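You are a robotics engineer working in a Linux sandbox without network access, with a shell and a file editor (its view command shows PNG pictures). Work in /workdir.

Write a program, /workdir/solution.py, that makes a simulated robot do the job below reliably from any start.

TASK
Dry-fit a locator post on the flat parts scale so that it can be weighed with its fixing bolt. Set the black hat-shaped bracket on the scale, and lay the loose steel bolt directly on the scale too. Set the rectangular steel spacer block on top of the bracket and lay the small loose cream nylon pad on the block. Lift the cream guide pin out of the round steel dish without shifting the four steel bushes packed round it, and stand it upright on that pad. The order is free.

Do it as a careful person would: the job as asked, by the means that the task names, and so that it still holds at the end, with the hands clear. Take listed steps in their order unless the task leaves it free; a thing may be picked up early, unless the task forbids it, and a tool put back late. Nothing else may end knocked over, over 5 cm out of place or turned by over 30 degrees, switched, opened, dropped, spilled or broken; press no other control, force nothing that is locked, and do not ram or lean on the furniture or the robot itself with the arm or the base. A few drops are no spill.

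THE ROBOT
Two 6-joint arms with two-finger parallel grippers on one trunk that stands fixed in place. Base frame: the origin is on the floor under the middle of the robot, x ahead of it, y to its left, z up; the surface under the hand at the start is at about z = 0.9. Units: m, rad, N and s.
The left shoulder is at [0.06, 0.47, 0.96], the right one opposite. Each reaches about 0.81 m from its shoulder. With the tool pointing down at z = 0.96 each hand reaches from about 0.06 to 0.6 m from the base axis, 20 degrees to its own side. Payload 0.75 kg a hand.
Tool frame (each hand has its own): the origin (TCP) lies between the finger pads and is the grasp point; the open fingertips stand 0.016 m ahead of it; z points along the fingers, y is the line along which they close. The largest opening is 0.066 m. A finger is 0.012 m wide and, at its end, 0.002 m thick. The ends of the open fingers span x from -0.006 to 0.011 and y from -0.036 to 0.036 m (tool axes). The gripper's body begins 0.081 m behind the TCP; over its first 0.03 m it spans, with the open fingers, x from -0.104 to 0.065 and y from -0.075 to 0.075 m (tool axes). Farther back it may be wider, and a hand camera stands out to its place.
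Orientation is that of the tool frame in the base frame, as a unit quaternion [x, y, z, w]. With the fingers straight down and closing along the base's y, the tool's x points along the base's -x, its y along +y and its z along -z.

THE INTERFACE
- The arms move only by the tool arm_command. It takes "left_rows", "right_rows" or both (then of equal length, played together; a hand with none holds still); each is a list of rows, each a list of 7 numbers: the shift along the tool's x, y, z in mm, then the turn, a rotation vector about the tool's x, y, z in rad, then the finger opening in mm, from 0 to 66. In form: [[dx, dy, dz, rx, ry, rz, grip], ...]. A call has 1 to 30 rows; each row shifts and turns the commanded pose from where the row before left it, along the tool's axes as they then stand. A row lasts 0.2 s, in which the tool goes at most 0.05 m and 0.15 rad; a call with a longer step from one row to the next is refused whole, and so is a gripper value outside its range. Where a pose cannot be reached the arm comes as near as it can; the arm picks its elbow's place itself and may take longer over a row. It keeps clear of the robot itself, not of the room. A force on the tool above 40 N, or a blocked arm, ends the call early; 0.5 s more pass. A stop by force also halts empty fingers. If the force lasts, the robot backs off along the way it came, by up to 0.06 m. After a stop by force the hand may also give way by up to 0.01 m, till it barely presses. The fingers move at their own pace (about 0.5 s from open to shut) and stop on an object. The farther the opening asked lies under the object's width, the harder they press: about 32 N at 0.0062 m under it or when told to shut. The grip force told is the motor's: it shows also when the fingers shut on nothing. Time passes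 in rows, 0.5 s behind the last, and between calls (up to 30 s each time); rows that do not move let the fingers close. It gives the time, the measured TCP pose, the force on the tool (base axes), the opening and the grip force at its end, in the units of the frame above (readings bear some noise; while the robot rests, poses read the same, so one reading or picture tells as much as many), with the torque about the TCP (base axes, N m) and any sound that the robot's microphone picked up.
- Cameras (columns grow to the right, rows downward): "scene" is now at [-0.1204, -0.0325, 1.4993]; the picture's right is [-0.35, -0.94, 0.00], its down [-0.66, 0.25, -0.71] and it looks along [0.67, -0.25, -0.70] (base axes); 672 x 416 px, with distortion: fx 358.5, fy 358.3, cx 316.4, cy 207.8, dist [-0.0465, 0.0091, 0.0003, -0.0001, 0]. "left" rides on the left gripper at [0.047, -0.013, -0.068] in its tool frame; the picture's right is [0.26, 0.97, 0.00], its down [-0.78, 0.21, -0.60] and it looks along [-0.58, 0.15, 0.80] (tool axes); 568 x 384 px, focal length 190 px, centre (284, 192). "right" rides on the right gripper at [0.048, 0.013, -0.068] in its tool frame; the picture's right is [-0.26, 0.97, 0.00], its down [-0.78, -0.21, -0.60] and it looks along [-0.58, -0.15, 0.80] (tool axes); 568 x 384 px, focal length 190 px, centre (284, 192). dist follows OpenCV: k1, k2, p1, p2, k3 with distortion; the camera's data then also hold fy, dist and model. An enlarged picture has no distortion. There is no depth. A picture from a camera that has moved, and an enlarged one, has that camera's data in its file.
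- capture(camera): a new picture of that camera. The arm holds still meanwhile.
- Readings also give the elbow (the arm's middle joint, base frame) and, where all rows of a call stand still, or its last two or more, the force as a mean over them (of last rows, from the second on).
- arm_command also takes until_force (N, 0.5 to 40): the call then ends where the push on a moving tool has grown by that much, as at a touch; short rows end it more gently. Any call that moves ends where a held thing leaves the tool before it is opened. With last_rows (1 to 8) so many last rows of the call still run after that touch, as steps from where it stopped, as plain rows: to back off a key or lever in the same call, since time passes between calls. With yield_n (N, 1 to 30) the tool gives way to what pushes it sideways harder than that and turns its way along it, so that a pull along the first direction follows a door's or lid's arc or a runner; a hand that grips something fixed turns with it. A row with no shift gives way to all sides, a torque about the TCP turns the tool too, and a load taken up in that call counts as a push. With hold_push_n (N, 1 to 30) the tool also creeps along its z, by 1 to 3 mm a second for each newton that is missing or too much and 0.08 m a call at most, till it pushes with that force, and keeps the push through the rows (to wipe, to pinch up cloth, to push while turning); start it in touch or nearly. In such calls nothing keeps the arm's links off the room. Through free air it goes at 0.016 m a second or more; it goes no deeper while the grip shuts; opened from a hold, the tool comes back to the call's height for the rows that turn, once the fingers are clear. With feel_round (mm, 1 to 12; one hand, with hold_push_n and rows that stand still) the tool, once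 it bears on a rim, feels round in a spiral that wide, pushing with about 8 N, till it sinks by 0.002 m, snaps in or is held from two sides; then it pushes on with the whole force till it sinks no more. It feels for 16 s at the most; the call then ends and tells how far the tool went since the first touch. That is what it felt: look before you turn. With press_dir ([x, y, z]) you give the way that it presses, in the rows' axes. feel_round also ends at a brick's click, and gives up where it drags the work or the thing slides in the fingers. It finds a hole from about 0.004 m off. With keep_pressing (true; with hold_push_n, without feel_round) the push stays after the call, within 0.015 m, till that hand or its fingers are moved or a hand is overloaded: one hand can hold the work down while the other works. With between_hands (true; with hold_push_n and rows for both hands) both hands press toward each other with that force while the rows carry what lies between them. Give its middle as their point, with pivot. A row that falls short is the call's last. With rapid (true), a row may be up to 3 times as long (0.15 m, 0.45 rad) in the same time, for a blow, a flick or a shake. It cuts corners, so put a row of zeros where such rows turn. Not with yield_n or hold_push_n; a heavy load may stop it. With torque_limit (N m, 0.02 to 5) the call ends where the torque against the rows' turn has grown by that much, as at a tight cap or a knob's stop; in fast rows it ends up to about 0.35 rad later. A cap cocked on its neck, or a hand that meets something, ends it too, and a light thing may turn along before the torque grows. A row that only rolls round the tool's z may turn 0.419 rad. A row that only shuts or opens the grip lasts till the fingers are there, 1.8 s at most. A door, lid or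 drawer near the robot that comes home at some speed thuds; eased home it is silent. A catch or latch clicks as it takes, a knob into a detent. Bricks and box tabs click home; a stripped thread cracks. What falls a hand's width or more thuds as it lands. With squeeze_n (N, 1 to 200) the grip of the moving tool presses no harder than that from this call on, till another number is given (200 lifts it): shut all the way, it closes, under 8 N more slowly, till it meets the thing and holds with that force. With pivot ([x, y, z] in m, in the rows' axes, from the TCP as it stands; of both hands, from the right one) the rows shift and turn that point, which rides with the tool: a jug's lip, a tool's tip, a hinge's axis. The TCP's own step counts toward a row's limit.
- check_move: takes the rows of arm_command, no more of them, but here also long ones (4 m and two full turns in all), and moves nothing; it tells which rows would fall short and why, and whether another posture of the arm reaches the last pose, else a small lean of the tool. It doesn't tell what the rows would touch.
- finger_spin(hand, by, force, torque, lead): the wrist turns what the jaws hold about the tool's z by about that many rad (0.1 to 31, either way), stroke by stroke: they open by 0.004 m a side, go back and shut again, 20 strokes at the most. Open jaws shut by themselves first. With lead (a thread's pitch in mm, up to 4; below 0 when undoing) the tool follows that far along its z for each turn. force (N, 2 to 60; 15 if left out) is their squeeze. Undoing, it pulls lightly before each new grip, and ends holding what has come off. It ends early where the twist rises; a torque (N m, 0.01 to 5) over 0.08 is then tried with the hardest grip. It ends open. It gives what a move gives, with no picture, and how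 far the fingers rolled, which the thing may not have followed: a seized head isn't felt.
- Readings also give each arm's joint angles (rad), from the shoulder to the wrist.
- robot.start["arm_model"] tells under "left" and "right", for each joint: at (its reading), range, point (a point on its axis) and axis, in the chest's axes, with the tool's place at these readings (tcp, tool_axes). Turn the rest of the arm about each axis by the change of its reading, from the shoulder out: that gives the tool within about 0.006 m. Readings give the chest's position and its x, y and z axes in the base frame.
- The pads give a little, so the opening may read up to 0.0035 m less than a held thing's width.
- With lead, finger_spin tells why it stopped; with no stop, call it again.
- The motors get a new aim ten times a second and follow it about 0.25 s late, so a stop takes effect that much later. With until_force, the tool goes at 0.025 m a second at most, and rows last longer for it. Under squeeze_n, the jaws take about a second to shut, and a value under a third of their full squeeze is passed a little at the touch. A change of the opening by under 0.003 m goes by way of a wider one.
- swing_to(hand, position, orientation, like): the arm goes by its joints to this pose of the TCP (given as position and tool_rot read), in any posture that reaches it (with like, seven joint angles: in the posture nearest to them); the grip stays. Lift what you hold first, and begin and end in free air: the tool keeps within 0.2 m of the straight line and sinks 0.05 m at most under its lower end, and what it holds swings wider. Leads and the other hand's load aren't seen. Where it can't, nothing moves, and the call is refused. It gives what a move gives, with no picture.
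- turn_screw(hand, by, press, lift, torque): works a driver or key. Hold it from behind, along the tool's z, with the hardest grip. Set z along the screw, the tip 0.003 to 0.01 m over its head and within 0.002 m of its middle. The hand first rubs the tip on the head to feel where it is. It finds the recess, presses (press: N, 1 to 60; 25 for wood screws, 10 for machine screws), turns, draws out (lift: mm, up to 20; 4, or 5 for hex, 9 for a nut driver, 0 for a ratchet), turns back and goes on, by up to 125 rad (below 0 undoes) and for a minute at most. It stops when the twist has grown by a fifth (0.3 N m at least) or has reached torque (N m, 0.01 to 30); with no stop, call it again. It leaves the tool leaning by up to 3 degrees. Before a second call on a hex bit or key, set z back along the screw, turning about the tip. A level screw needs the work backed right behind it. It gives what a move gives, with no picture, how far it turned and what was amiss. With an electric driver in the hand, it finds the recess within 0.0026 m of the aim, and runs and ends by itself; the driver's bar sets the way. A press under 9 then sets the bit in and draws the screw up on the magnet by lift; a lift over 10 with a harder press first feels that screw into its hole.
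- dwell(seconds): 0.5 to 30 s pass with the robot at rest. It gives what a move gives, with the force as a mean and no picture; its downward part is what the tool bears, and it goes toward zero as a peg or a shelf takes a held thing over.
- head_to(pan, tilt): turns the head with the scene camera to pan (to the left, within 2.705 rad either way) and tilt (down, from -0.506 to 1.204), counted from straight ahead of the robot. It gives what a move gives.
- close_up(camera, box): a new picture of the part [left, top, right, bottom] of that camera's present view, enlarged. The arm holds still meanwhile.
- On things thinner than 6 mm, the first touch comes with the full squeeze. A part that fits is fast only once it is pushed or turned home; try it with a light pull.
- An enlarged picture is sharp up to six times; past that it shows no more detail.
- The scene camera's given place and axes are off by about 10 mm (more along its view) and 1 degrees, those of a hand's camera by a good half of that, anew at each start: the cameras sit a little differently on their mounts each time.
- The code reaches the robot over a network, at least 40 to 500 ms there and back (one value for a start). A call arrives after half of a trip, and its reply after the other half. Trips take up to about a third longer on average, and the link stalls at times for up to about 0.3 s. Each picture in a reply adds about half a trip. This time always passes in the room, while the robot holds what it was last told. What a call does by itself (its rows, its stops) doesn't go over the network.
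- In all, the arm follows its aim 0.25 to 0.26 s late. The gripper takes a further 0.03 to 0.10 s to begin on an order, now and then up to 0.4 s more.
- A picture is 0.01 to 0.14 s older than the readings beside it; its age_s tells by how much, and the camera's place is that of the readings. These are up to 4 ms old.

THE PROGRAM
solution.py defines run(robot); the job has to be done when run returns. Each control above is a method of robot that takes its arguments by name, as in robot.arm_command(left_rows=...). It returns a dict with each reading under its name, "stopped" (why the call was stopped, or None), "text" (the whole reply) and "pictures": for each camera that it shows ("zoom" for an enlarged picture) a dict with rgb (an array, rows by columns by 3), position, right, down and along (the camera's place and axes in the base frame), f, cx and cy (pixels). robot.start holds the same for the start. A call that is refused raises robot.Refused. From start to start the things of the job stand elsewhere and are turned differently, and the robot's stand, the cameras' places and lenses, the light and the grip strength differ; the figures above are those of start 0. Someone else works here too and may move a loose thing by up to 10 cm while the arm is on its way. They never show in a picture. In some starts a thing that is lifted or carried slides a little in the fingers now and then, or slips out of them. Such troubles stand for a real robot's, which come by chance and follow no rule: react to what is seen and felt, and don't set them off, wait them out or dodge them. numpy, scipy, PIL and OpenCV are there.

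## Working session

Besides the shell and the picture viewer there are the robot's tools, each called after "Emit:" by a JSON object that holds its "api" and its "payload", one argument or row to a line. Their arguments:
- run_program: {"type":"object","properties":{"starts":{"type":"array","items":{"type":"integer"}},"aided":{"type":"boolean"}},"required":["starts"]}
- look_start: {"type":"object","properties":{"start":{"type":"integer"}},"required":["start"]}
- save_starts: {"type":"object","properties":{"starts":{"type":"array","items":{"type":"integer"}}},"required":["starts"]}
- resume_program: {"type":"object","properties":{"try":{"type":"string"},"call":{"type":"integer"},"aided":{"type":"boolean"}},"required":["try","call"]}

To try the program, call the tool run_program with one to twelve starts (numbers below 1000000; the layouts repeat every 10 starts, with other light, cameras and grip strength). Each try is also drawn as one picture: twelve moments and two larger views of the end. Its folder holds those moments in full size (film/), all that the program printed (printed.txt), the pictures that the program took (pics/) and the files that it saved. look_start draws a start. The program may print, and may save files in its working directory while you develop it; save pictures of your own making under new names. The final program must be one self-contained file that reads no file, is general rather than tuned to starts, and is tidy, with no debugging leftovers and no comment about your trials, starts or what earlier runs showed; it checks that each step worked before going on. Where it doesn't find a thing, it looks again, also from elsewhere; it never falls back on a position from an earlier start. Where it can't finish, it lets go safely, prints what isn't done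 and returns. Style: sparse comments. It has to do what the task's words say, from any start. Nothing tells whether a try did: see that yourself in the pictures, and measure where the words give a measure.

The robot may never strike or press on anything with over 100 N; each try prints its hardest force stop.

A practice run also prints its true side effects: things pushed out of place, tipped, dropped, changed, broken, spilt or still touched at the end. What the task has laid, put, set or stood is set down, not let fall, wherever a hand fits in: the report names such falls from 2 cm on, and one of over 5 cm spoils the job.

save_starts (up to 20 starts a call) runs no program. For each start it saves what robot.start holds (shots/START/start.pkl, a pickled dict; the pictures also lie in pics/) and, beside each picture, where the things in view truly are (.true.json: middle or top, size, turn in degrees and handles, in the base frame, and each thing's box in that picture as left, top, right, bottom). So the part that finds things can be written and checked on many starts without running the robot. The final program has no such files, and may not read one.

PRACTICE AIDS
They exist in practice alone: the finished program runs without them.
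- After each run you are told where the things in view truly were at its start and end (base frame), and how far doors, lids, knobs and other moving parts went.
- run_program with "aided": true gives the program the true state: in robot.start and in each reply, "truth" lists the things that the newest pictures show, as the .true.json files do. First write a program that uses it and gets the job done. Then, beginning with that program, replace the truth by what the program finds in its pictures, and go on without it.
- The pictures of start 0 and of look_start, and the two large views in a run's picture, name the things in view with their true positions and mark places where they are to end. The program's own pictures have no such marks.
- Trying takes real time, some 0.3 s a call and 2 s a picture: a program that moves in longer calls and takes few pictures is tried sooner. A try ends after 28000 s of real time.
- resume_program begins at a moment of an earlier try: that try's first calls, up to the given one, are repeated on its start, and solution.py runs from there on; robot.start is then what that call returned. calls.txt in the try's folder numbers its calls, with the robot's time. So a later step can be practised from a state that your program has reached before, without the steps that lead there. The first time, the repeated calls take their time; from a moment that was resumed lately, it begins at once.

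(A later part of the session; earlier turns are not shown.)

View /workdir/view/a.png

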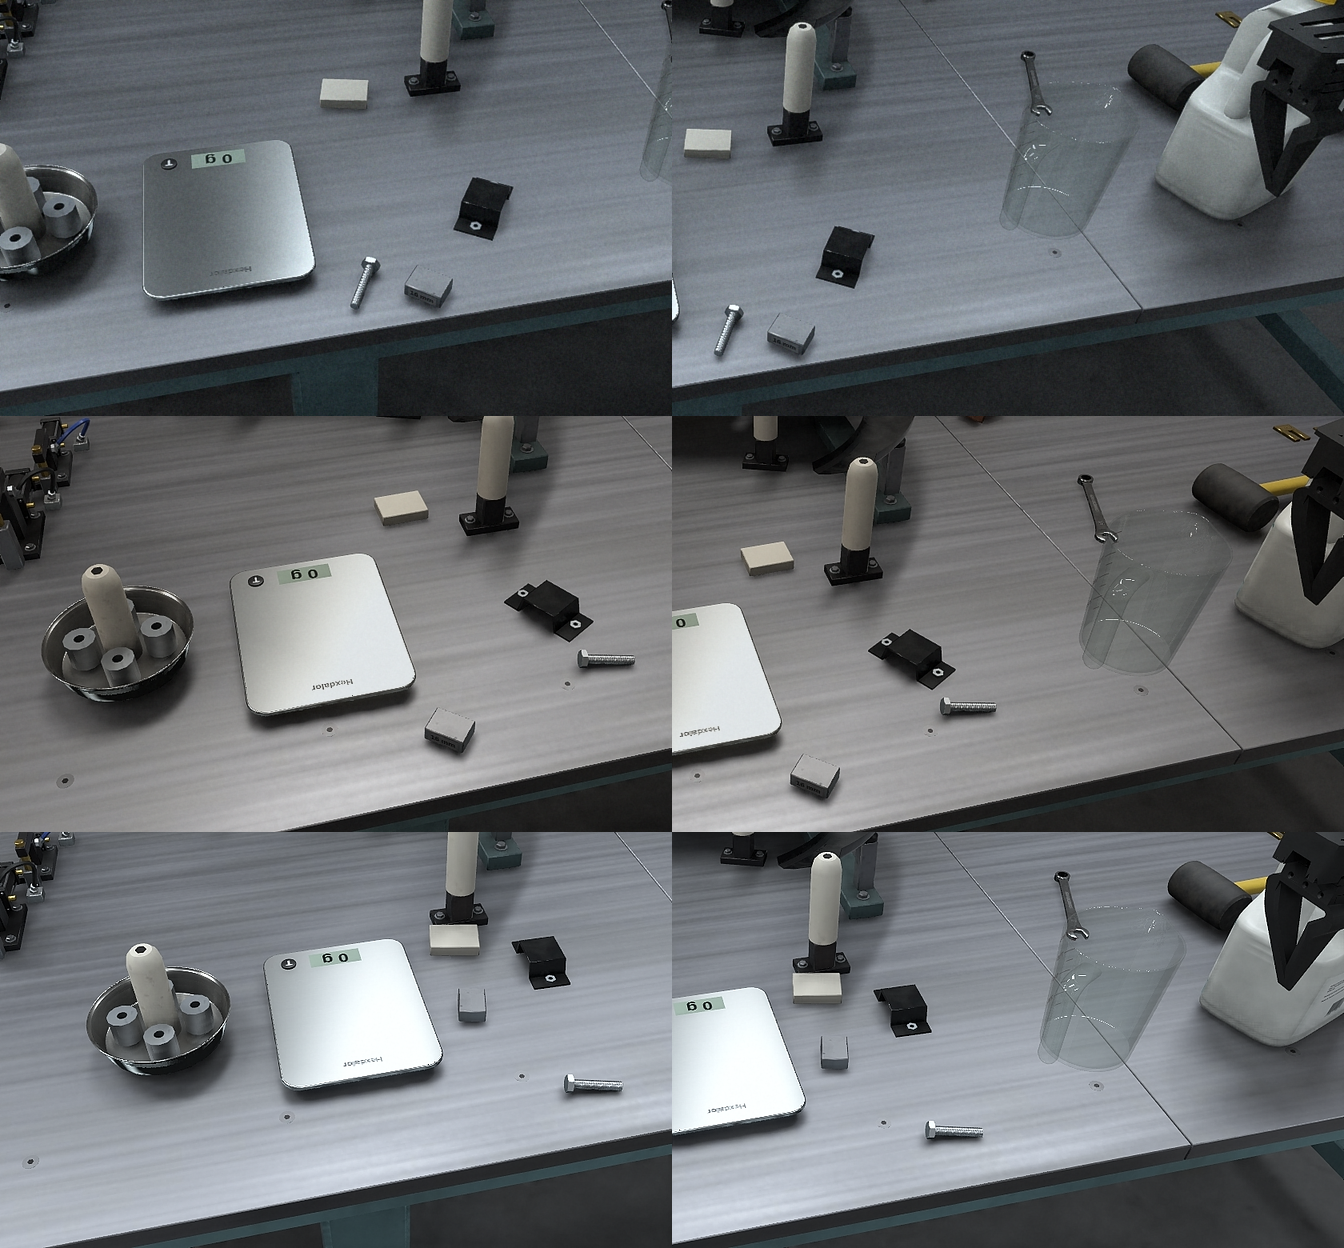

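```bash
cd /workdir; ls -la . src dev runs; cat src/a_geometry.py
```

```text
.:
total 44
drwxr-xr-x  9 agent agent 4096 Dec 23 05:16 .
drwxr-xr-x 22 root  root  4096 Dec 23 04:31 ..
drwxr-xr-x  2 agent agent 4096 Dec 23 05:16 dev
drwxr-xr-x  2 agent agent 4096 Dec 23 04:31 pics
drwxr-xr-x 17 agent agent 4096 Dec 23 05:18 runs
drwxr-xr-x 22 agent agent 4096 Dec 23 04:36 shots
-rw-r--r--  1 agent agent 3222 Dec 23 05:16 solution.py
drwxr-xr-x  2 agent agent 4096 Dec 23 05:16 src
drwxr-xr-x  3 agent agent 4096 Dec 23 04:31 start0
drwxr-xr-x  2 agent agent 4096 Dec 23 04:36 view

dev:
total 220
drwxr-xr-x 2 agent agent  4096 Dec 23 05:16 .
drwxr-xr-x 9 agent agent  4096 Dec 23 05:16 ..
-rw-r--r-- 1 agent agent  1591 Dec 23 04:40 e1.py
-rw-r--r-- 1 agent agent  1842 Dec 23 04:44 e2.py
-rw-r--r-- 1 agent agent  1165 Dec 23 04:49 e3.py
-rw-r--r-- 1 agent agent  1095 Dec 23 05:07 e4.py
-rw-r--r-- 1 agent agent   598 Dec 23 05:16 e5.py
-rw-r--r-- 1 agent agent  4036 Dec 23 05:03 fing.pkl
-rw-r--r-- 1 agent agent  1650 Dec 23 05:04 fingers.py
-rw-r--r-- 1 agent agent 87722 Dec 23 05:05 kin.pkl
-rw-r--r-- 1 agent agent  2624 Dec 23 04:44 lib0.py
-rw-r--r-- 1 agent agent 34740 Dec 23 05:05 loc.pkl
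-rw-r--r-- 1 agent agent   669 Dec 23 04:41 mont.py
-rw-r--r-- 1 agent agent  3700 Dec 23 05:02 shape.pkl
-rw-r--r-- 1 agent agent  2713 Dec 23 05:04 shapes0.py
-rw-r--r-- 1 agent agent   692 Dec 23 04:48 t1.py
-rw-r--r-- 1 agent agent   834 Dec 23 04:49 t2.py
-rw-r--r-- 1 agent agent  1378 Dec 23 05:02 t3.py
-rw-r--r-- 1 agent agent  1305 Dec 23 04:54 t4.py
-rw-r--r-- 1 agent agent  1833 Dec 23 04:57 t5.py
-rw-r--r-- 1 agent agent  2265 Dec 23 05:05 t6.py
-rw-r--r-- 1 agent agent   941 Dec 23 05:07 t7.py
-rw-r--r-- 1 agent agent 12374 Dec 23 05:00 v0.py

runs:
total 68
drwxr-xr-x 17 agent agent 4096 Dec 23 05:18 .
drwxr-xr-x  9 agent agent 4096 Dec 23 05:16 ..
drwxr-xr-x  4 agent agent 4096 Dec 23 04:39 002_start4
drwxr-xr-x  4 agent agent 4096 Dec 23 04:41 003_start4
drwxr-xr-x  4 agent agent 4096 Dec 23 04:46 004_start2
drwxr-xr-x  4 agent agent 4096 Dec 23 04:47 004_start3
drwxr-xr-x  4 agent agent 4096 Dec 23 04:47 004_start8
drwxr-xr-x  4 agent agent 4096 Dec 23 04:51 005_start8
drwxr-xr-x  4 agent agent 4096 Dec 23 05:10 006_start8
drwxr-xr-x  4 agent agent 4096 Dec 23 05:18 007_start0
drwxr-xr-x  4 agent agent 4096 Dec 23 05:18 007_start1
drwxr-xr-x  4 agent agent 4096 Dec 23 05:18 007_start13
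drwxr-xr-x  4 agent agent 4096 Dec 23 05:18 007_start14
drwxr-xr-x  4 agent agent 4096 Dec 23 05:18 007_start17
drwxr-xr-x  4 agent agent 4096 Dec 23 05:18 007_start19
drwxr-xr-x  4 agent agent 4096 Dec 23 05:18 007_start5
drwxr-xr-x  4 agent agent 4096 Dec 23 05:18 007_start6

src:
total 32
drwxr-xr-x 2 agent agent  4096 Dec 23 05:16 .
drwxr-xr-x 9 agent agent  4096 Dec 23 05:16 ..
-rw-r--r-- 1 agent agent 10770 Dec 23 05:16 a_geometry.py
-rw-r--r-- 1 agent agent 11634 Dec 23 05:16 b_vision.py
"""Dry-fit a locator post on the parts scale, and lay its bolt beside it.

Edge models of the things are fitted to the pictures. One Kalman filter holds the things' poses and
the errors of the head camera and of both arms; the hands are steered by its estimate.
"""
import itertools

import cv2
import numpy as np
from scipy.spatial import ConvexHull
from scipy.spatial.transform import Rotation

BENCH = 0.9
UP = np.array([0.0, 0.0, 1.0])


class Trouble(Exception):
    """A step did not work."""


# ---------------------------------------------------------------- geometry

def norm(v):
    return np.linalg.norm(v, axis=-1)


def unit(v):
    return v / (norm(v)[..., None] + 1e-12)


def rot(x=0.0, y=0.0, z=0.0):
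    return cv2.Rodrigues(np.array([x, y, z], float))[0]


def rotvec(R):
    return Rotation.from_matrix(R).as_rotvec()


def pose(p=(0, 0, 0), R=None):
    T = np.eye(4)
    T[:3, 3] = p
    if R is not None:
        T[:3, :3] = R
    return T


def inv(T):
    return pose(-T[:3, :3].T @ T[:3, 3], T[:3, :3].T)


def apply(T, points):
    return np.asarray(points, float) @ T[:3, :3].T + T[:3, 3]


def twist(v):
    return pose(v[:3], rot(*v[3:]))


def nudged(T, v):
    """T shifted, and turned about its own origin, in its parent's axes."""
    return pose(T[:3, 3] + v[:3], rot(*v[3:]) @ T[:3, :3])


def shifted(T, d):
    return pose(T[:3, 3] + d, T[:3, :3])


def heading(v):
    return np.arctan2(v[1], v[0])


def tool_axes(yaw, pitch):
    """Fingers down, then leant by pitch so that they point towards yaw."""
    return rot(z=yaw) @ rot(y=np.pi - pitch)


def ring(radius, n, centre=(0, 0)):
    a = np.arange(n) * 2 * np.pi / n
    return np.c_[centre[0] + radius * np.cos(a), centre[1] + radius * np.sin(a)]


def rectangle(length, width, radius=0.0, centre=(0, 0)):
    corners = []
    for k, signs in enumerate(((1, 1), (-1, 1), (-1, -1), (1, -1))):
        middle = np.array(signs) * (length / 2 - radius, width / 2 - radius) + centre
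        for a in np.linspace(k, k + 1, 6 if radius else 1) * np.pi / 2:
            corners.append(middle + radius * np.array([np.cos(a), np.sin(a)]))
    return np.array(corners)


def level(outline, z):
    return np.c_[outline, np.full(len(outline), z)]


def lattice(xs, ys, zs, step=1.0):
    """Points that fill a box; its corners alone if no step is given."""
    axes = [np.linspace(a, b, int(np.ceil(abs(b - a) / step)) + 1) for a, b in (xs, ys, zs)]
    return np.array(list(itertools.product(*axes)))


# ---------------------------------------------------------------- shapes

class Shape:
    """Points along a body's edges, the convex solids that hide what is behind it, and its bounds."""

    def __init__(self, size=(0, 0, 0), rounding=0.0, step=0.002):
        self.half = np.array(size, float) / 2
        self.rounding = rounding
        self.step = step
        self.points, self.tangents, self.faces = np.zeros((0, 3)), np.zeros((0, 3)), np.zeros((0, 2, 3))
        self.smooth = np.zeros(0, bool)
        self.solids = []

    def edge(self, a, b, face1, face2, smooth=False):
        n = max(1, round(norm(b - a) / self.step))
        self.points = np.r_[self.points, a + np.outer((np.arange(n) + 0.5) / n, b - a)]
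        self.tangents = np.r_[self.tangents, [unit(b - a)] * n]
        self.faces = np.r_[self.faces, [[face1, face2]] * n]
        self.smooth = np.r_[self.smooth, [smooth] * n]

    def solid(self, *corners):
        corners = np.vstack(corners)
        middle = corners.mean(0)
        planes = np.unique(ConvexHull(corners).equations.round(7), axis=0)
        self.solids.append((planes, middle, norm(corners - middle).max()))

    def prism(self, outline, z0, z1, axes=np.eye(3), ends=(0, 1), sides=True, solid=True):
        rims = [level(outline, z) @ axes.T for z in (z0, z1)]
        walls = unit(np.cross(np.roll(rims[0], -1, 0) - rims[0], axes[:, 2]))
        for i in range(len(outline)):
            for end in ends:
                self.edge(rims[end][i - 1], rims[end][i], walls[i - 1], axes[:, 2] * (2 * end - 1))
            if sides:
                self.edge(rims[0][i], rims[1][i], walls[i - 1], walls[i], walls[i - 1] @ walls[i] > 0.8)
        if solid:
            self.solid(*rims)

    def marking(self, outline, z):
        corners = level(outline, z)
        for i in range(len(corners)):
            self.edge(corners[i - 1], corners[i], UP, UP)

    def seen_from(self, eye):
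        a, b = np.einsum("ij,ikj->ki", unit(eye - self.points), self.faces)
        k = np.flatnonzero(np.where(self.smooth, a * b <= 0, np.maximum(a, b) > 0.05))
        return k[~self.hides(eye, self.points[k], -0.0006)]

    def hides(self, eye, points, margin):
        hidden = np.zeros(len(points), bool)
        rays, lengths = unit(eye - points), norm(eye - points)
        for planes, middle, radius in self.solids:
            along = np.clip(((middle - points) * rays).sum(1), 0, lengths)
            k = np.flatnonzero(norm(points + along[:, None] * rays - middle) < radius + 2 * abs(margin))
            if len(k):
                rate = rays[k] @ planes[:, :3].T + 1e-12
                cut = (margin - points[k] @ planes[:, :3].T - planes[:, 3]) / rate
                enters = np.where(rate < 0, cut, 0).max(1).clip(0)
                leaves = np.minimum(np.where(rate > 0, cut, 9).min(1), lengths[k])
                hidden[k[enters < leaves]] = True
        return hidden

    def distance(self, points):
        """Signed distance from the bounds: a box with rounded upright edges."""
        q = abs(points) - self.half + (self.rounding, self.rounding, 0)
        side = norm(q[:, :2].clip(0)) + q[:, :2].max(1).clip(None, 0) - self.rounding
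        return np.hypot(side.clip(0), q[:, 2].clip(0)) + np.maximum(side, q[:, 2]).clip(None, 0)

    def depth(self, R):
        """How far the body reaches below its middle when it is turned by R."""
        flat = self.half - (self.rounding, self.rounding, 0)
        return abs(R[2]) @ flat + self.rounding * norm(R[2, :2])


def box_shape(size, bevel):
    shape = Shape(size)
    shape.prism(rectangle(size[0] - bevel, size[1] - bevel), 0.0007 - size[2] / 2, size[2] / 2 - 0.0007)
    return shape


def bracket_shape():
    shape = Shape((0.09, 0.044, 0.022))
    side = np.array([(0.0196, 0.0087), (0.0243, -0.011), (0.0452, -0.011),
                     (0.0452, -0.009), (0.0263, -0.009), (0.0216, 0.0107)])
    profile = np.r_[side, side[::-1] * (-1, 1)]
    axes = rot(x=np.pi / 2)
    shape.prism(profile, -0.022, 0.022, axes, solid=False)
    for piece in ((1, 2, 3, 4), (0, 1, 4, 5), (0, 5, 6, 11), (6, 7, 10, 11), (7, 8, 9, 10)):
        shape.solid(*(level(profile[list(piece)], z) @ axes.T for z in (-0.022, 0.022)))
    for x in (-0.036, 0.036):
        shape.marking(ring(0.0064, 6, (x, 0)), -0.0047)
        shape.marking(ring(0.0027, 6, (x, 0)), -0.0047)
    return shape


def bolt_shape():
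    """A hex bolt as it lies: the head towards -x, the tip sunk to the ground."""
    shape = Shape((0.057, 0.0194, 0.017))
    axes = rot(y=np.pi / 2 + 0.066) @ rot(z=np.pi / 2)
    shape.prism(ring(0.0097, 6, (0, -0.0013)), -0.028, -0.022, axes)
    shape.prism(ring(0.0048, 24, (0, -0.0013)), -0.022, 0.028, axes, ends=(1,))
    return shape


def pin_shape(length=0.11, foot=0.0):
    """A round-nosed pin; with a foot, one of the bench's fixed posts."""
    shape = Shape((0.036, 0.036, length + foot), 0.018)
    top = (length + foot) / 2
    shape.prism(ring(0.018, 32), top - length, top - 0.018, ends=(0,))
    shape.marking(ring(0.011, 24), top)
    shape.marking(ring(0.005, 12), top)
    shape.solid(level(ring(0.018, 16), top - 0.018), level(ring(0.011, 16), top))
    return shape


def scale_shape():
    shape = Shape((0.22, 0.17, 0.018), 0.019, step=0.003)
    shape.prism(rectangle(0.218, 0.168, 0.019), -0.005, 0.0085, ends=(1,), sides=False)
    shape.marking(rectangle(0.024, 0.06, centre=(0.0872, 0)), 0.0085)
    shape.marking(ring(0.0096, 16, TARE), 0.0105)
    return shape


def dish_shape():
    shape = Shape((0.15, 0.15, 0.044), 0.075, step=0.003)
    shape.marking(ring(0.0747, 96), 0.0192)
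    for centre in ring(0.038, 4):
        shape.prism(ring(0.016, 12, centre), -0.008, 0.022, ends=(1,), sides=False)
        shape.marking(ring(0.005, 12, centre), 0.022)
    return shape


def finger_shape(side):
    shape = Shape(step=0.001)
    tip = np.array([(0.0049, 0), (0.0049, 0.0017), (-0.0049, 0.0017), (-0.0049, 0)])
    root = np.array([(0.0211, 0.0053), (0.0172, 0.028), (-0.0172, 0.028), (-0.0263, 0.0059)])
    tip, root = level(tip * (1, side), 0.016), level(root * (1, side), -0.044)
    walls = unit(np.cross(np.roll(root, -1, 0) - root, root - tip))
    walls *= np.sign((walls * (root - root.mean(0))).sum(1))[:, None]
    for i, share in enumerate((0.95, 0.65, 0.95, 0.95)):
        shape.edge(tip[i], tip[i] + (root[i] - tip[i]) * share, walls[i - 1], walls[i], True)
        shape.edge(tip[i], tip[(i + 1) % 4], walls[i], UP, True)
    return shape


def finger_points(side, sections):
    return np.array([(x, side * y, z) for z, back, front, inner, outer in sections
                     for x in (-back, (front - back) / 2, front) for y in (inner, outer)])


def finger_screen(side):
    shape = Shape()
    shape.solid(finger_points(side, WEDGE))
    shape.solid(finger_points(side, KNUCKLE))
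    return shape


def boxes_screen(boxes):
    shape = Shape()
    for box in boxes:
        shape.solid(lattice(*box))
    return shape


TARE = (0.0857, 0.0548)
PAN_MIDDLE, PAN_HALF = np.array([-0.018, 0.0]), np.array([0.07, 0.073])
PIN_SEAT = 0.014

# Finger sections: z, reach to -x and to +x, inner and outer y.
WEDGE = np.linspace((0.016, 0.005, 0.005, 0.0, 0.0017), (-0.044, 0.026, 0.0225, 0.005, 0.0285), 9)
KNUCKLE = np.array([(-0.030, 0.021, 0.018, 0.004, 0.023), (-0.042, 0.026, 0.027, 0.005, 0.032),
                    (-0.052, 0.030, 0.028, 0.005, 0.033), (-0.068, 0.030, 0.024, 0.006, 0.033),
                    (-0.085, 0.030, 0.020, 0.006, 0.033)])
# The rail, the camera, the mount opposite it and the wrist, in the tool's axes.
PALM = [((-0.03, 0.03), (-0.076, 0.076), (-0.112, -0.074)), ((0.036, 0.065), (-0.025, 0.025), (-0.09, -0.072)),
        ((-0.106, -0.03), (-0.025, 0.025), (-0.158, -0.092)), ((-0.032, 0.032), (-0.04, 0.04), (-0.225, -0.112))]
FOREARM = [((-0.3, 0.02), (-0.035, 0.035), (-0.04, 0.04))]

SIDES = (-1, 1)
FINGER_EDGES = [finger_shape(side) for side in SIDES]
FINGER_SCREENS = [finger_screen(side) for side in SIDES]
FINGER_CLOUDS = [finger_points(side, np.r_[WEDGE, KNUCKLE]) for side in SIDES]
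PALM_SCREEN, FOREARM_SCREEN = boxes_screen(PALM), boxes_screen(FOREARM)
PALM_CLOUD = np.vstack([lattice(*box, step=0.03) for box in PALM])
FOREARM_CLOUD = lattice(*FOREARM[0], step=0.04)
```

```bash
cd /workdir; cat src/b_vision.py; cat dev/lib0.py; cat dev/e4.py | head -60
```

```text
# ---------------------------------------------------------------- pictures

class View:
    """A picture with its lens, and the edges in it."""

    BINS = 12

    def __init__(self, picture):
        self.rgb = picture["rgb"]
        self.height, self.width = self.rgb.shape[:2]
        u, _, v = np.linalg.svd(np.array([picture["right"], picture["down"], picture["along"]]).T)
        self.told = pose(picture["position"], u @ v)
        self.focal = np.array([picture["f"], picture.get("fy", picture["f"])])
        self.centre = np.array([picture["cx"], picture["cy"]]) - 0.5
        self.dist = picture.get("dist")
        self.image = cv2.GaussianBlur(self.rgb.astype(np.float32), (0, 0), 0.7) + 20
        self.oriented = None
        self.fields = {}

    def pixels(self, points):
        q = points[..., :2] / np.maximum(points[..., 2:], 1e-3)
        if self.dist is not None:
            r2 = (q * q).sum(-1, keepdims=True).clip(0, 3)
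            q = q * (1 + self.dist[0] * r2 + self.dist[1] * r2 * r2)
        return q * self.focal + self.centre

    def shows(self, points):
        u = self.pixels(points)
        return (points[..., 2] > 0.01) & (u > 3).all(-1) & (u < (self.width - 4, self.height - 4)).all(-1)

    def ground(self, camera, u, z):
        """Where the rays through the pixels u meet the level z; far off where they don't."""
        rays = level((np.atleast_2d(u) - self.centre) / self.focal, 1.0) @ camera[:3, :3].T
        return camera[:3, 3] + rays * ((camera[2, 3] - z) / np.maximum(-rays[:, 2:], 1e-3))

    def field(self, slack):
        """For each direction, how much more of an edge lies within slack pixels than round about."""
        if self.oriented is None:
            gx, gy = (cv2.Sobel(np.log(self.image), cv2.CV_32F, *d, scale=0.25) for d in ((1, 0), (0, 1)))
            xx, yy, xy = (gx * gx).mean(2), (gy * gy).mean(2), (gx * gy).mean(2)
            strength = (np.sqrt(xx + yy) - 0.02).clip(0)
            strength /= strength + 0.06
            angle = 0.5 * np.arctan2(2 * xy, xx - yy)
            self.oriented = [strength * np.cos(angle - b * np.pi / self.BINS) ** 16 for b in range(self.BINS)]
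        if slack not in self.fields:
            disk = cv2.getStructuringElement(cv2.MORPH_ELLIPSE, (2 * slack + 1,) * 2)
            maps = [cv2.GaussianBlur(cv2.dilate(m, disk), (0, 0), 0.6 * slack) for m in self.oriented]
            maps = np.array([m - 0.7 * cv2.blur(m, (8 * slack + 17,) * 2) for m in maps])
            maps[:, [0, -1]] = maps[:, :, [0, -1]] = 0
            self.fields[slack] = maps
        return self.fields[slack]

    def response(self, slack, u, normals):
        bins = np.round(np.arctan2(normals[:, 1], normals[:, 0]) * self.BINS / np.pi).astype(int) % self.BINS
        columns = (u[..., 0] + 0.5).clip(0, self.width - 1).astype(int)
        rows = (u[..., 1] + 0.5).clip(0, self.height - 1).astype(int)
        return self.field(slack).take((bins * self.height + rows) * self.width + columns)

    def edges(self, u, normals, reach):
        """The offset to the best edge along each normal, and a weight that is zero where there is none."""
        steps = np.arange(-np.ceil(reach) - 2, np.ceil(reach) + 3)
        profile = 0
        for aside in (-1.5, 0, 1.5):
            line = (u + aside * normals[:, ::-1] * (1, -1))[:, None] + steps[:, None] * normals[:, None]
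            profile += cv2.remap(self.image, line.astype(np.float32), None, cv2.INTER_LINEAR,
                                 borderMode=cv2.BORDER_REPLICATE) / 3
        slope = np.sqrt(((profile[:, 2:] - profile[:, :-2]) ** 2).mean(2))
        a, b, c, steps = slope[:, :-2], slope[:, 1:-1], slope[:, 2:], steps[2:-2]
        contrast = b / profile[:, 2:-2].mean(2)
        contrast[(b < a) | (b <= c) | (contrast < 0.03)] = 0
        best = np.arange(len(u)), (contrast / (contrast + 0.12) * np.exp(-1.4 * (steps / reach) ** 2)).argmax(1)
        a, b, c, contrast = a[best], b[best], c[best], contrast[best]
        fraction = np.clip(0.5 * (a - c) / np.minimum(a - 2 * b + c, -1e-6), -0.5, 0.5)
        return steps[best[1]] + fraction, contrast / (contrast + 0.06)


class Outline:
    """The edge points of one body that a view shows, and how they move with the body's own twist."""

    def __init__(self, view, camera, shape, T, screens=()):
        self.seen = inv(camera) @ T
        k = shape.seen_from(inv(self.seen)[:3, 3])
        k = k[view.shows(apply(self.seen, shape.points[k]))]
        for screen, S, margin in screens:
            k = k[~screen.hides(apply(inv(S), camera[:3, 3]), apply(inv(S) @ T, shape.points[k]), margin)]
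        self.points = shape.points[k]
        at = apply(self.seen, self.points)
        self.pixels = view.pixels(at)
        along = view.pixels(at + 1e-5 * shape.tangents[k] @ self.seen[:3, :3].T) - self.pixels
        self.lengths = np.minimum(norm(along) / 1e-5 * shape.step, 8)
        self.normals = unit(along)[:, ::-1] * (1, -1)
        self.zoom = view.focal[0] / at[:, 2]
        across = self.normals * self.zoom[:, None]
        pull = np.c_[across, -(across * at[:, :2]).sum(1) / at[:, 2]] @ self.seen[:3, :3]
        self.slopes = np.c_[pull, np.cross(self.points, pull)]
        self.length = self.lengths.sum()

    def sample(self, most):
        """Indices spread evenly over the outline's length."""
        marks = np.linspace(0, self.length, int(np.clip(self.length / 6, 6, most)) + 2)[1:-1]
        return np.searchsorted(np.cumsum(self.lengths), marks)


class Fit:
    """Fits bodies to a view's edges. layout(dx) gives the camera, the bodies' poses and what may hide
    them; root is a square root of the covariance that dx has beforehand."""

    SHORTEST = 25

    def __init__(self, view, shapes, layout, root):
        self.view, self.shapes, self.layout, self.root = view, shapes, layout, root
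        self.z = np.zeros(root.shape[1])
        self.information = np.eye(len(self.z))
        self.linearise()
        self.seek()
        for reach in (5, 4, 3, 2, 2):
            self.refine(reach)
        self.shift = root @ self.z
        self.outlines = self.project()
        self.agreement = np.array([self.agrees(outline) for outline in self.outlines])

    def linearise(self):
        def relative(dx):
            camera, poses, _ = self.layout(dx)
            return inv(camera) @ np.array(poses)

        dx = self.root @ self.z
        back = np.linalg.inv(relative(dx))
        change = np.array([back @ relative(dx + step) for step in 1e-6 * np.eye(len(dx))]) / 1e-6
        self.rates = change[:, :, (0, 1, 2, 2, 0, 1), (3, 3, 3, 1, 2, 0)].transpose(1, 2, 0) @ self.root

    def project(self):
        camera, poses, screens = self.layout(self.root @ self.z)
        bodies = [(shape, T, 0.0005) for shape, T in zip(self.shapes, poses)]
        return [Outline(self.view, camera, shape, T, bodies[:i] + bodies[i + 1:] + screens)
                for i, (shape, T, _) in enumerate(bodies)]

    def usable(self):
        return [(o, rate) for o, rate in zip(self.project(), self.rates) if o.length > self.SHORTEST]

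    def seek(self, count=2000, keep=40):
        """A random search along the directions that move the outlines by more than a few pixels."""
        moves = [o.slopes @ rate / np.sqrt(len(o.points)) for o, rate in self.usable()]
        if not moves:
            return
        _, spread, directions = np.linalg.svd(np.vstack(moves), full_matrices=False)
        if spread[0] < 2:
            return
        directions = directions[spread > 0.8][:10]
        random = np.random.default_rng(0)
        trials = 1.3 * random.normal(size=(count, len(directions)))
        trials[0] = 0
        for slack in [s for s in (12, 8, 6, 4) if s < spread[0]] + [3, 2, 2]:
            scores, used = 0.0, 0
            for outline, rate in self.usable():
                k = outline.sample(70)
                moved = (trials @ directions - self.z) @ rate.T
                points = outline.points[k] + moved[:, None, :3] + np.cross(moved[:, None, 3:], outline.points[k])
                u = self.view.pixels(apply(outline.seen, points))
                scores, used = scores + self.view.response(slack, u, outline.normals[k]).sum(1), used + len(k)
            best = trials[np.argsort(0.004 * (trials ** 2).sum(1) - scores / max(used, 1))[:keep]]
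            self.z = best[0] @ directions
            a, b, c = best[random.integers(0, keep, (3, count))]
            trials = a + 0.5 * (b - c) + 0.025 * slack * random.normal(size=a.shape) * random.random((count, 1))
            trials[:keep] = best
        self.linearise()

    def refine(self, reach):
        parts = []
        for outline, rate in self.usable():
            offsets, weights = self.view.edges(outline.pixels, outline.normals, reach + 0.0005 * outline.zoom.mean())
            # Neighbouring points err alike, so a whole outline counts as a few dozen at the most.
            weights *= outline.lengths / max(12, outline.length / 40)
            parts.append((outline.slopes @ rate, offsets, weights, np.hypot(0.6, 0.0004 * outline.zoom)))
        if not parts:
            return
        slopes, offsets, weights, noise = map(np.concatenate, zip(*parts))
        step = np.zeros(len(self.z))
        for share in (1.0, 0.6, 0.4, 0.3):
            width = np.maximum(share * reach, 1.5 * noise)
            w = weights / (1 + ((offsets - slopes @ step) / width) ** 2) ** 2 * (1.5 / width) ** 2
            self.information = np.eye(len(step)) + slopes.T @ (slopes * w[:, None])
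            step = np.linalg.solve(self.information, slopes.T @ (w * offsets) - self.z)
        self.z = self.z + step

    def agrees(self, outline):
        """The share of an outline that lies on edges of its own direction; nan if too little shows."""
        if outline.length <= self.SHORTEST:
            return np.nan
        slack = 1 + 0.0006 * outline.zoom
        aside = outline.normals[:, ::-1] * (2, -2)
        (a, wa), (b, wb) = (self.view.edges(outline.pixels + s * aside, outline.normals, slack.mean() + 1)
                            for s in SIDES)
        found = (abs(a + b) < 2 * slack) & (abs(a - b) < 1.2) & (wa > 0) & (wb > 0)
        return found @ outline.lengths / outline.length

    def covariance(self):
        return self.root @ np.linalg.solve(self.information, self.root.T)


def sweep(view, camera, shape, turns, floor, wanted, cell=48):
    """Slide the shape over the level floor in each of its turns; gives (score, pose), the best first."""
    found = []
    offsets = lattice((0, cell - 2), (0, cell - 2), (0, 0), 2)[:, :2] - cell / 2 + 1
    busy = cv2.dilate(view.field(2).max(0), np.ones((2 * cell, 2 * cell)))
    height = floor + shape.depth(turns[0])
    for column, row in itertools.product(range(cell // 2, view.width, cell), range(cell // 2, view.height, cell)):
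        middle = view.ground(camera, (column, row), height)[0]
        spots = view.ground(camera, offsets + (column, row), height)
        allowed = wanted(spots)
        if busy[row, column] < 0.3 or not allowed.any():
            continue
        best = (-1, None)
        for R in turns:
            outline = Outline(view, camera, shape, pose(middle, R))
            if outline.length > 2 * Fit.SHORTEST:
                k = outline.sample(60)
                scores = view.response(2, outline.pixels[k] + offsets[allowed, None], outline.normals[k]).mean(1)
                if scores.max() > best[0]:
                    best = (scores.max(), pose(spots[allowed][scores.argmax()], R))
        if best[1] is not None:
            found.append(best)
    return sorted(found, key=lambda hit: -hit[0])


import numpy as np, pickle, cv2
from scipy.spatial.transform import Rotation as Rot
def proj(p,X):
    X=np.atleast_2d(X)-p['position']
    R=np.array([p['right'],p['down'],p['along']]); c=X@R.T
    x,y=c[:,0]/c[:,2],c[:,1]/c[:,2]
    if 'dist' in p:
        k1,k2,p1,p2,k3=p['dist']; r2=x*x+y*y; k=1+k1*r2+k2*r2*r2+k3*r2**3
        x,y=x*k+2*p1*x*y+p2*(r2+2*x*x),y*k+p1*(r2+2*y*y)+2*p2*x*y
    return np.c_[p['f']*x+p['cx'],p.get('fy',p['f'])*y+p['cy']]
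def Rdown(yaw=0,pitch=0,roll=0):
    return (Rot.from_euler('z',yaw)*Rot.from_euler('y',-pitch)*Rot.from_euler('x',roll)*Rot.from_euler('y',np.pi)).as_matrix()
class Bot:
    def __init__(s,robot):
        s.r=robot; s.last=robot.start; s.log=[('start',{},robot.start)]
        s.cmd={h:s.pose(h) for h in('left','right')}; s.grip={'left':66,'right':66}
    def call(s,name,**k):
        r=getattr(s.r,name)(**k)
        if 'left_position' in r: s.last=r
        s.log.append((name,k,dict(r,_last={a:b for a,b in s.last.items() if a not in('pictures','arm_model','truth','_last')})))
        return r
    def pose(s,h):
        return np.array(s.last[h+'_position']),Rot.from_quat(s.last[h+'_tool_rot']).as_matrix()
    def move(s,h,p,R=None,step=0.03,grip=None,**k):
        p0,R0=s.cmd[h]; p=np.array(p,float)
        if R is None:R=R0
        if grip is not None:s.grip[h]=grip
        rv=Rot.from_matrix(R0.T@R).as_rotvec()
        n=int(max(1,np.ceil(np.linalg.norm(p-p0)/step),np.ceil(np.linalg.norm(rv)/0.12)))
        rows=[];Rc=R0
        for i in range(n):
            rows.append([*(Rc.T@(p-p0)/n*1000),*(rv/n),s.grip[h]]); Rc=Rc@Rot.from_rotvec(rv/n).as_matrix()
        for i in range(0,n,30):
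            r=s.call('arm_command',**{h+'_rows':[[float(v) for v in q] for q in rows[i:i+30]]},**k)
        s.cmd[h]=(p,R)
        if r['stopped']: print('STOP',r['stopped']); s.cmd[h]=s.pose(h)
        return r
    def save(s): pickle.dump(s.log,open('log.pkl','wb'))
def ik(h,p,R):
    S=np.array([0.06,0.47 if h=='left' else -0.47,0.96]); W=np.array(p)-0.2*R[:,2]-S
    a=np.arctan2(W[1],W[0]); r=np.hypot(W[0],W[1]); d=np.linalg.norm(W)
    if d>0.605: return None
    L1,L2=0.3059,0.3
    e=np.arctan2(W[2],r); e1=e+np.arccos((L1*L1+d*d-L2*L2)/(2*L1*d)); e2=e-np.arccos((L2*L2+d*d-L1*L1)/(2*L2*d))
    F=(Rot.from_euler('z',a)*Rot.from_euler('y',-e2)).as_matrix()
    M=F.T@R@Rot.from_euler('y',np.pi/2).as_matrix().T
    q5,q6,q7=Rot.from_matrix(M).as_euler('XYX')
    return np.array([a,1.375-e1,e1-e2+0.196,q5,q6,q7]),d
def ok(h,p,R):
    k=ik(h,p,R)
    return k is not None and k[1]<0.595 and 0.35<k[0][4]<2.1 and abs(k[0][5])<2.8 and abs(k[0][3])<1.5
def run(robot):
    b=Bot(robot)
    am=robot.start['arm_model']['right']
    def fk(q):
        a,e1=q[0],1.375-q[1]; e2=e1-q[2]+0.196
        W=np.array([0.06,-0.47,0.96])+np.array([np.cos(a),np.sin(a),0])*(.3059*np.cos(e1)+.3*np.cos(e2))+np.array([0,0,.3059*np.sin(e1)+.3*np.sin(e2)])
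        R=(Rot.from_euler('z',a)*Rot.from_euler('y',-e2)*Rot.from_euler('XYX',q[3:])*Rot.from_euler('y',np.pi/2)).as_matrix()
        return W+.2*R[:,2],R
    b.move('left',[0.22,0.55,1.2],Rdown(0))
    np.set_printoptions(suppress=True,linewidth=190,precision=1)
    for p,R in(([0.33,-0.33,1.0],Rdown(0.3,0)),([0.5,-0.1,1.0],Rdown(0.7,0.4))):
        b.move('right',p,R); q0=ik('right',p,R)[0]; print(q0*1000)
        for d in [4,8,12,16,20,24,28,32,36,40,40,36,32,28,24,20,16,12,8,4,0,-4,-8,-12,-16,-20,-20,0,10,20,40,0,-20]:
            q=q0+d/1000*np.array([1,-1,1,1,1,1])
            r=b.move('right',*fk(q))
            qr=ik('right',*b.pose('right'))[0]; qj=np.array(r['right_joint angles'])[[0,1,3,4,5,6]]
            print(d,(qj-q0)*1000*np.array([1,-1,1,1,1,1]),r['right_ft_force'])
    b.save()
```

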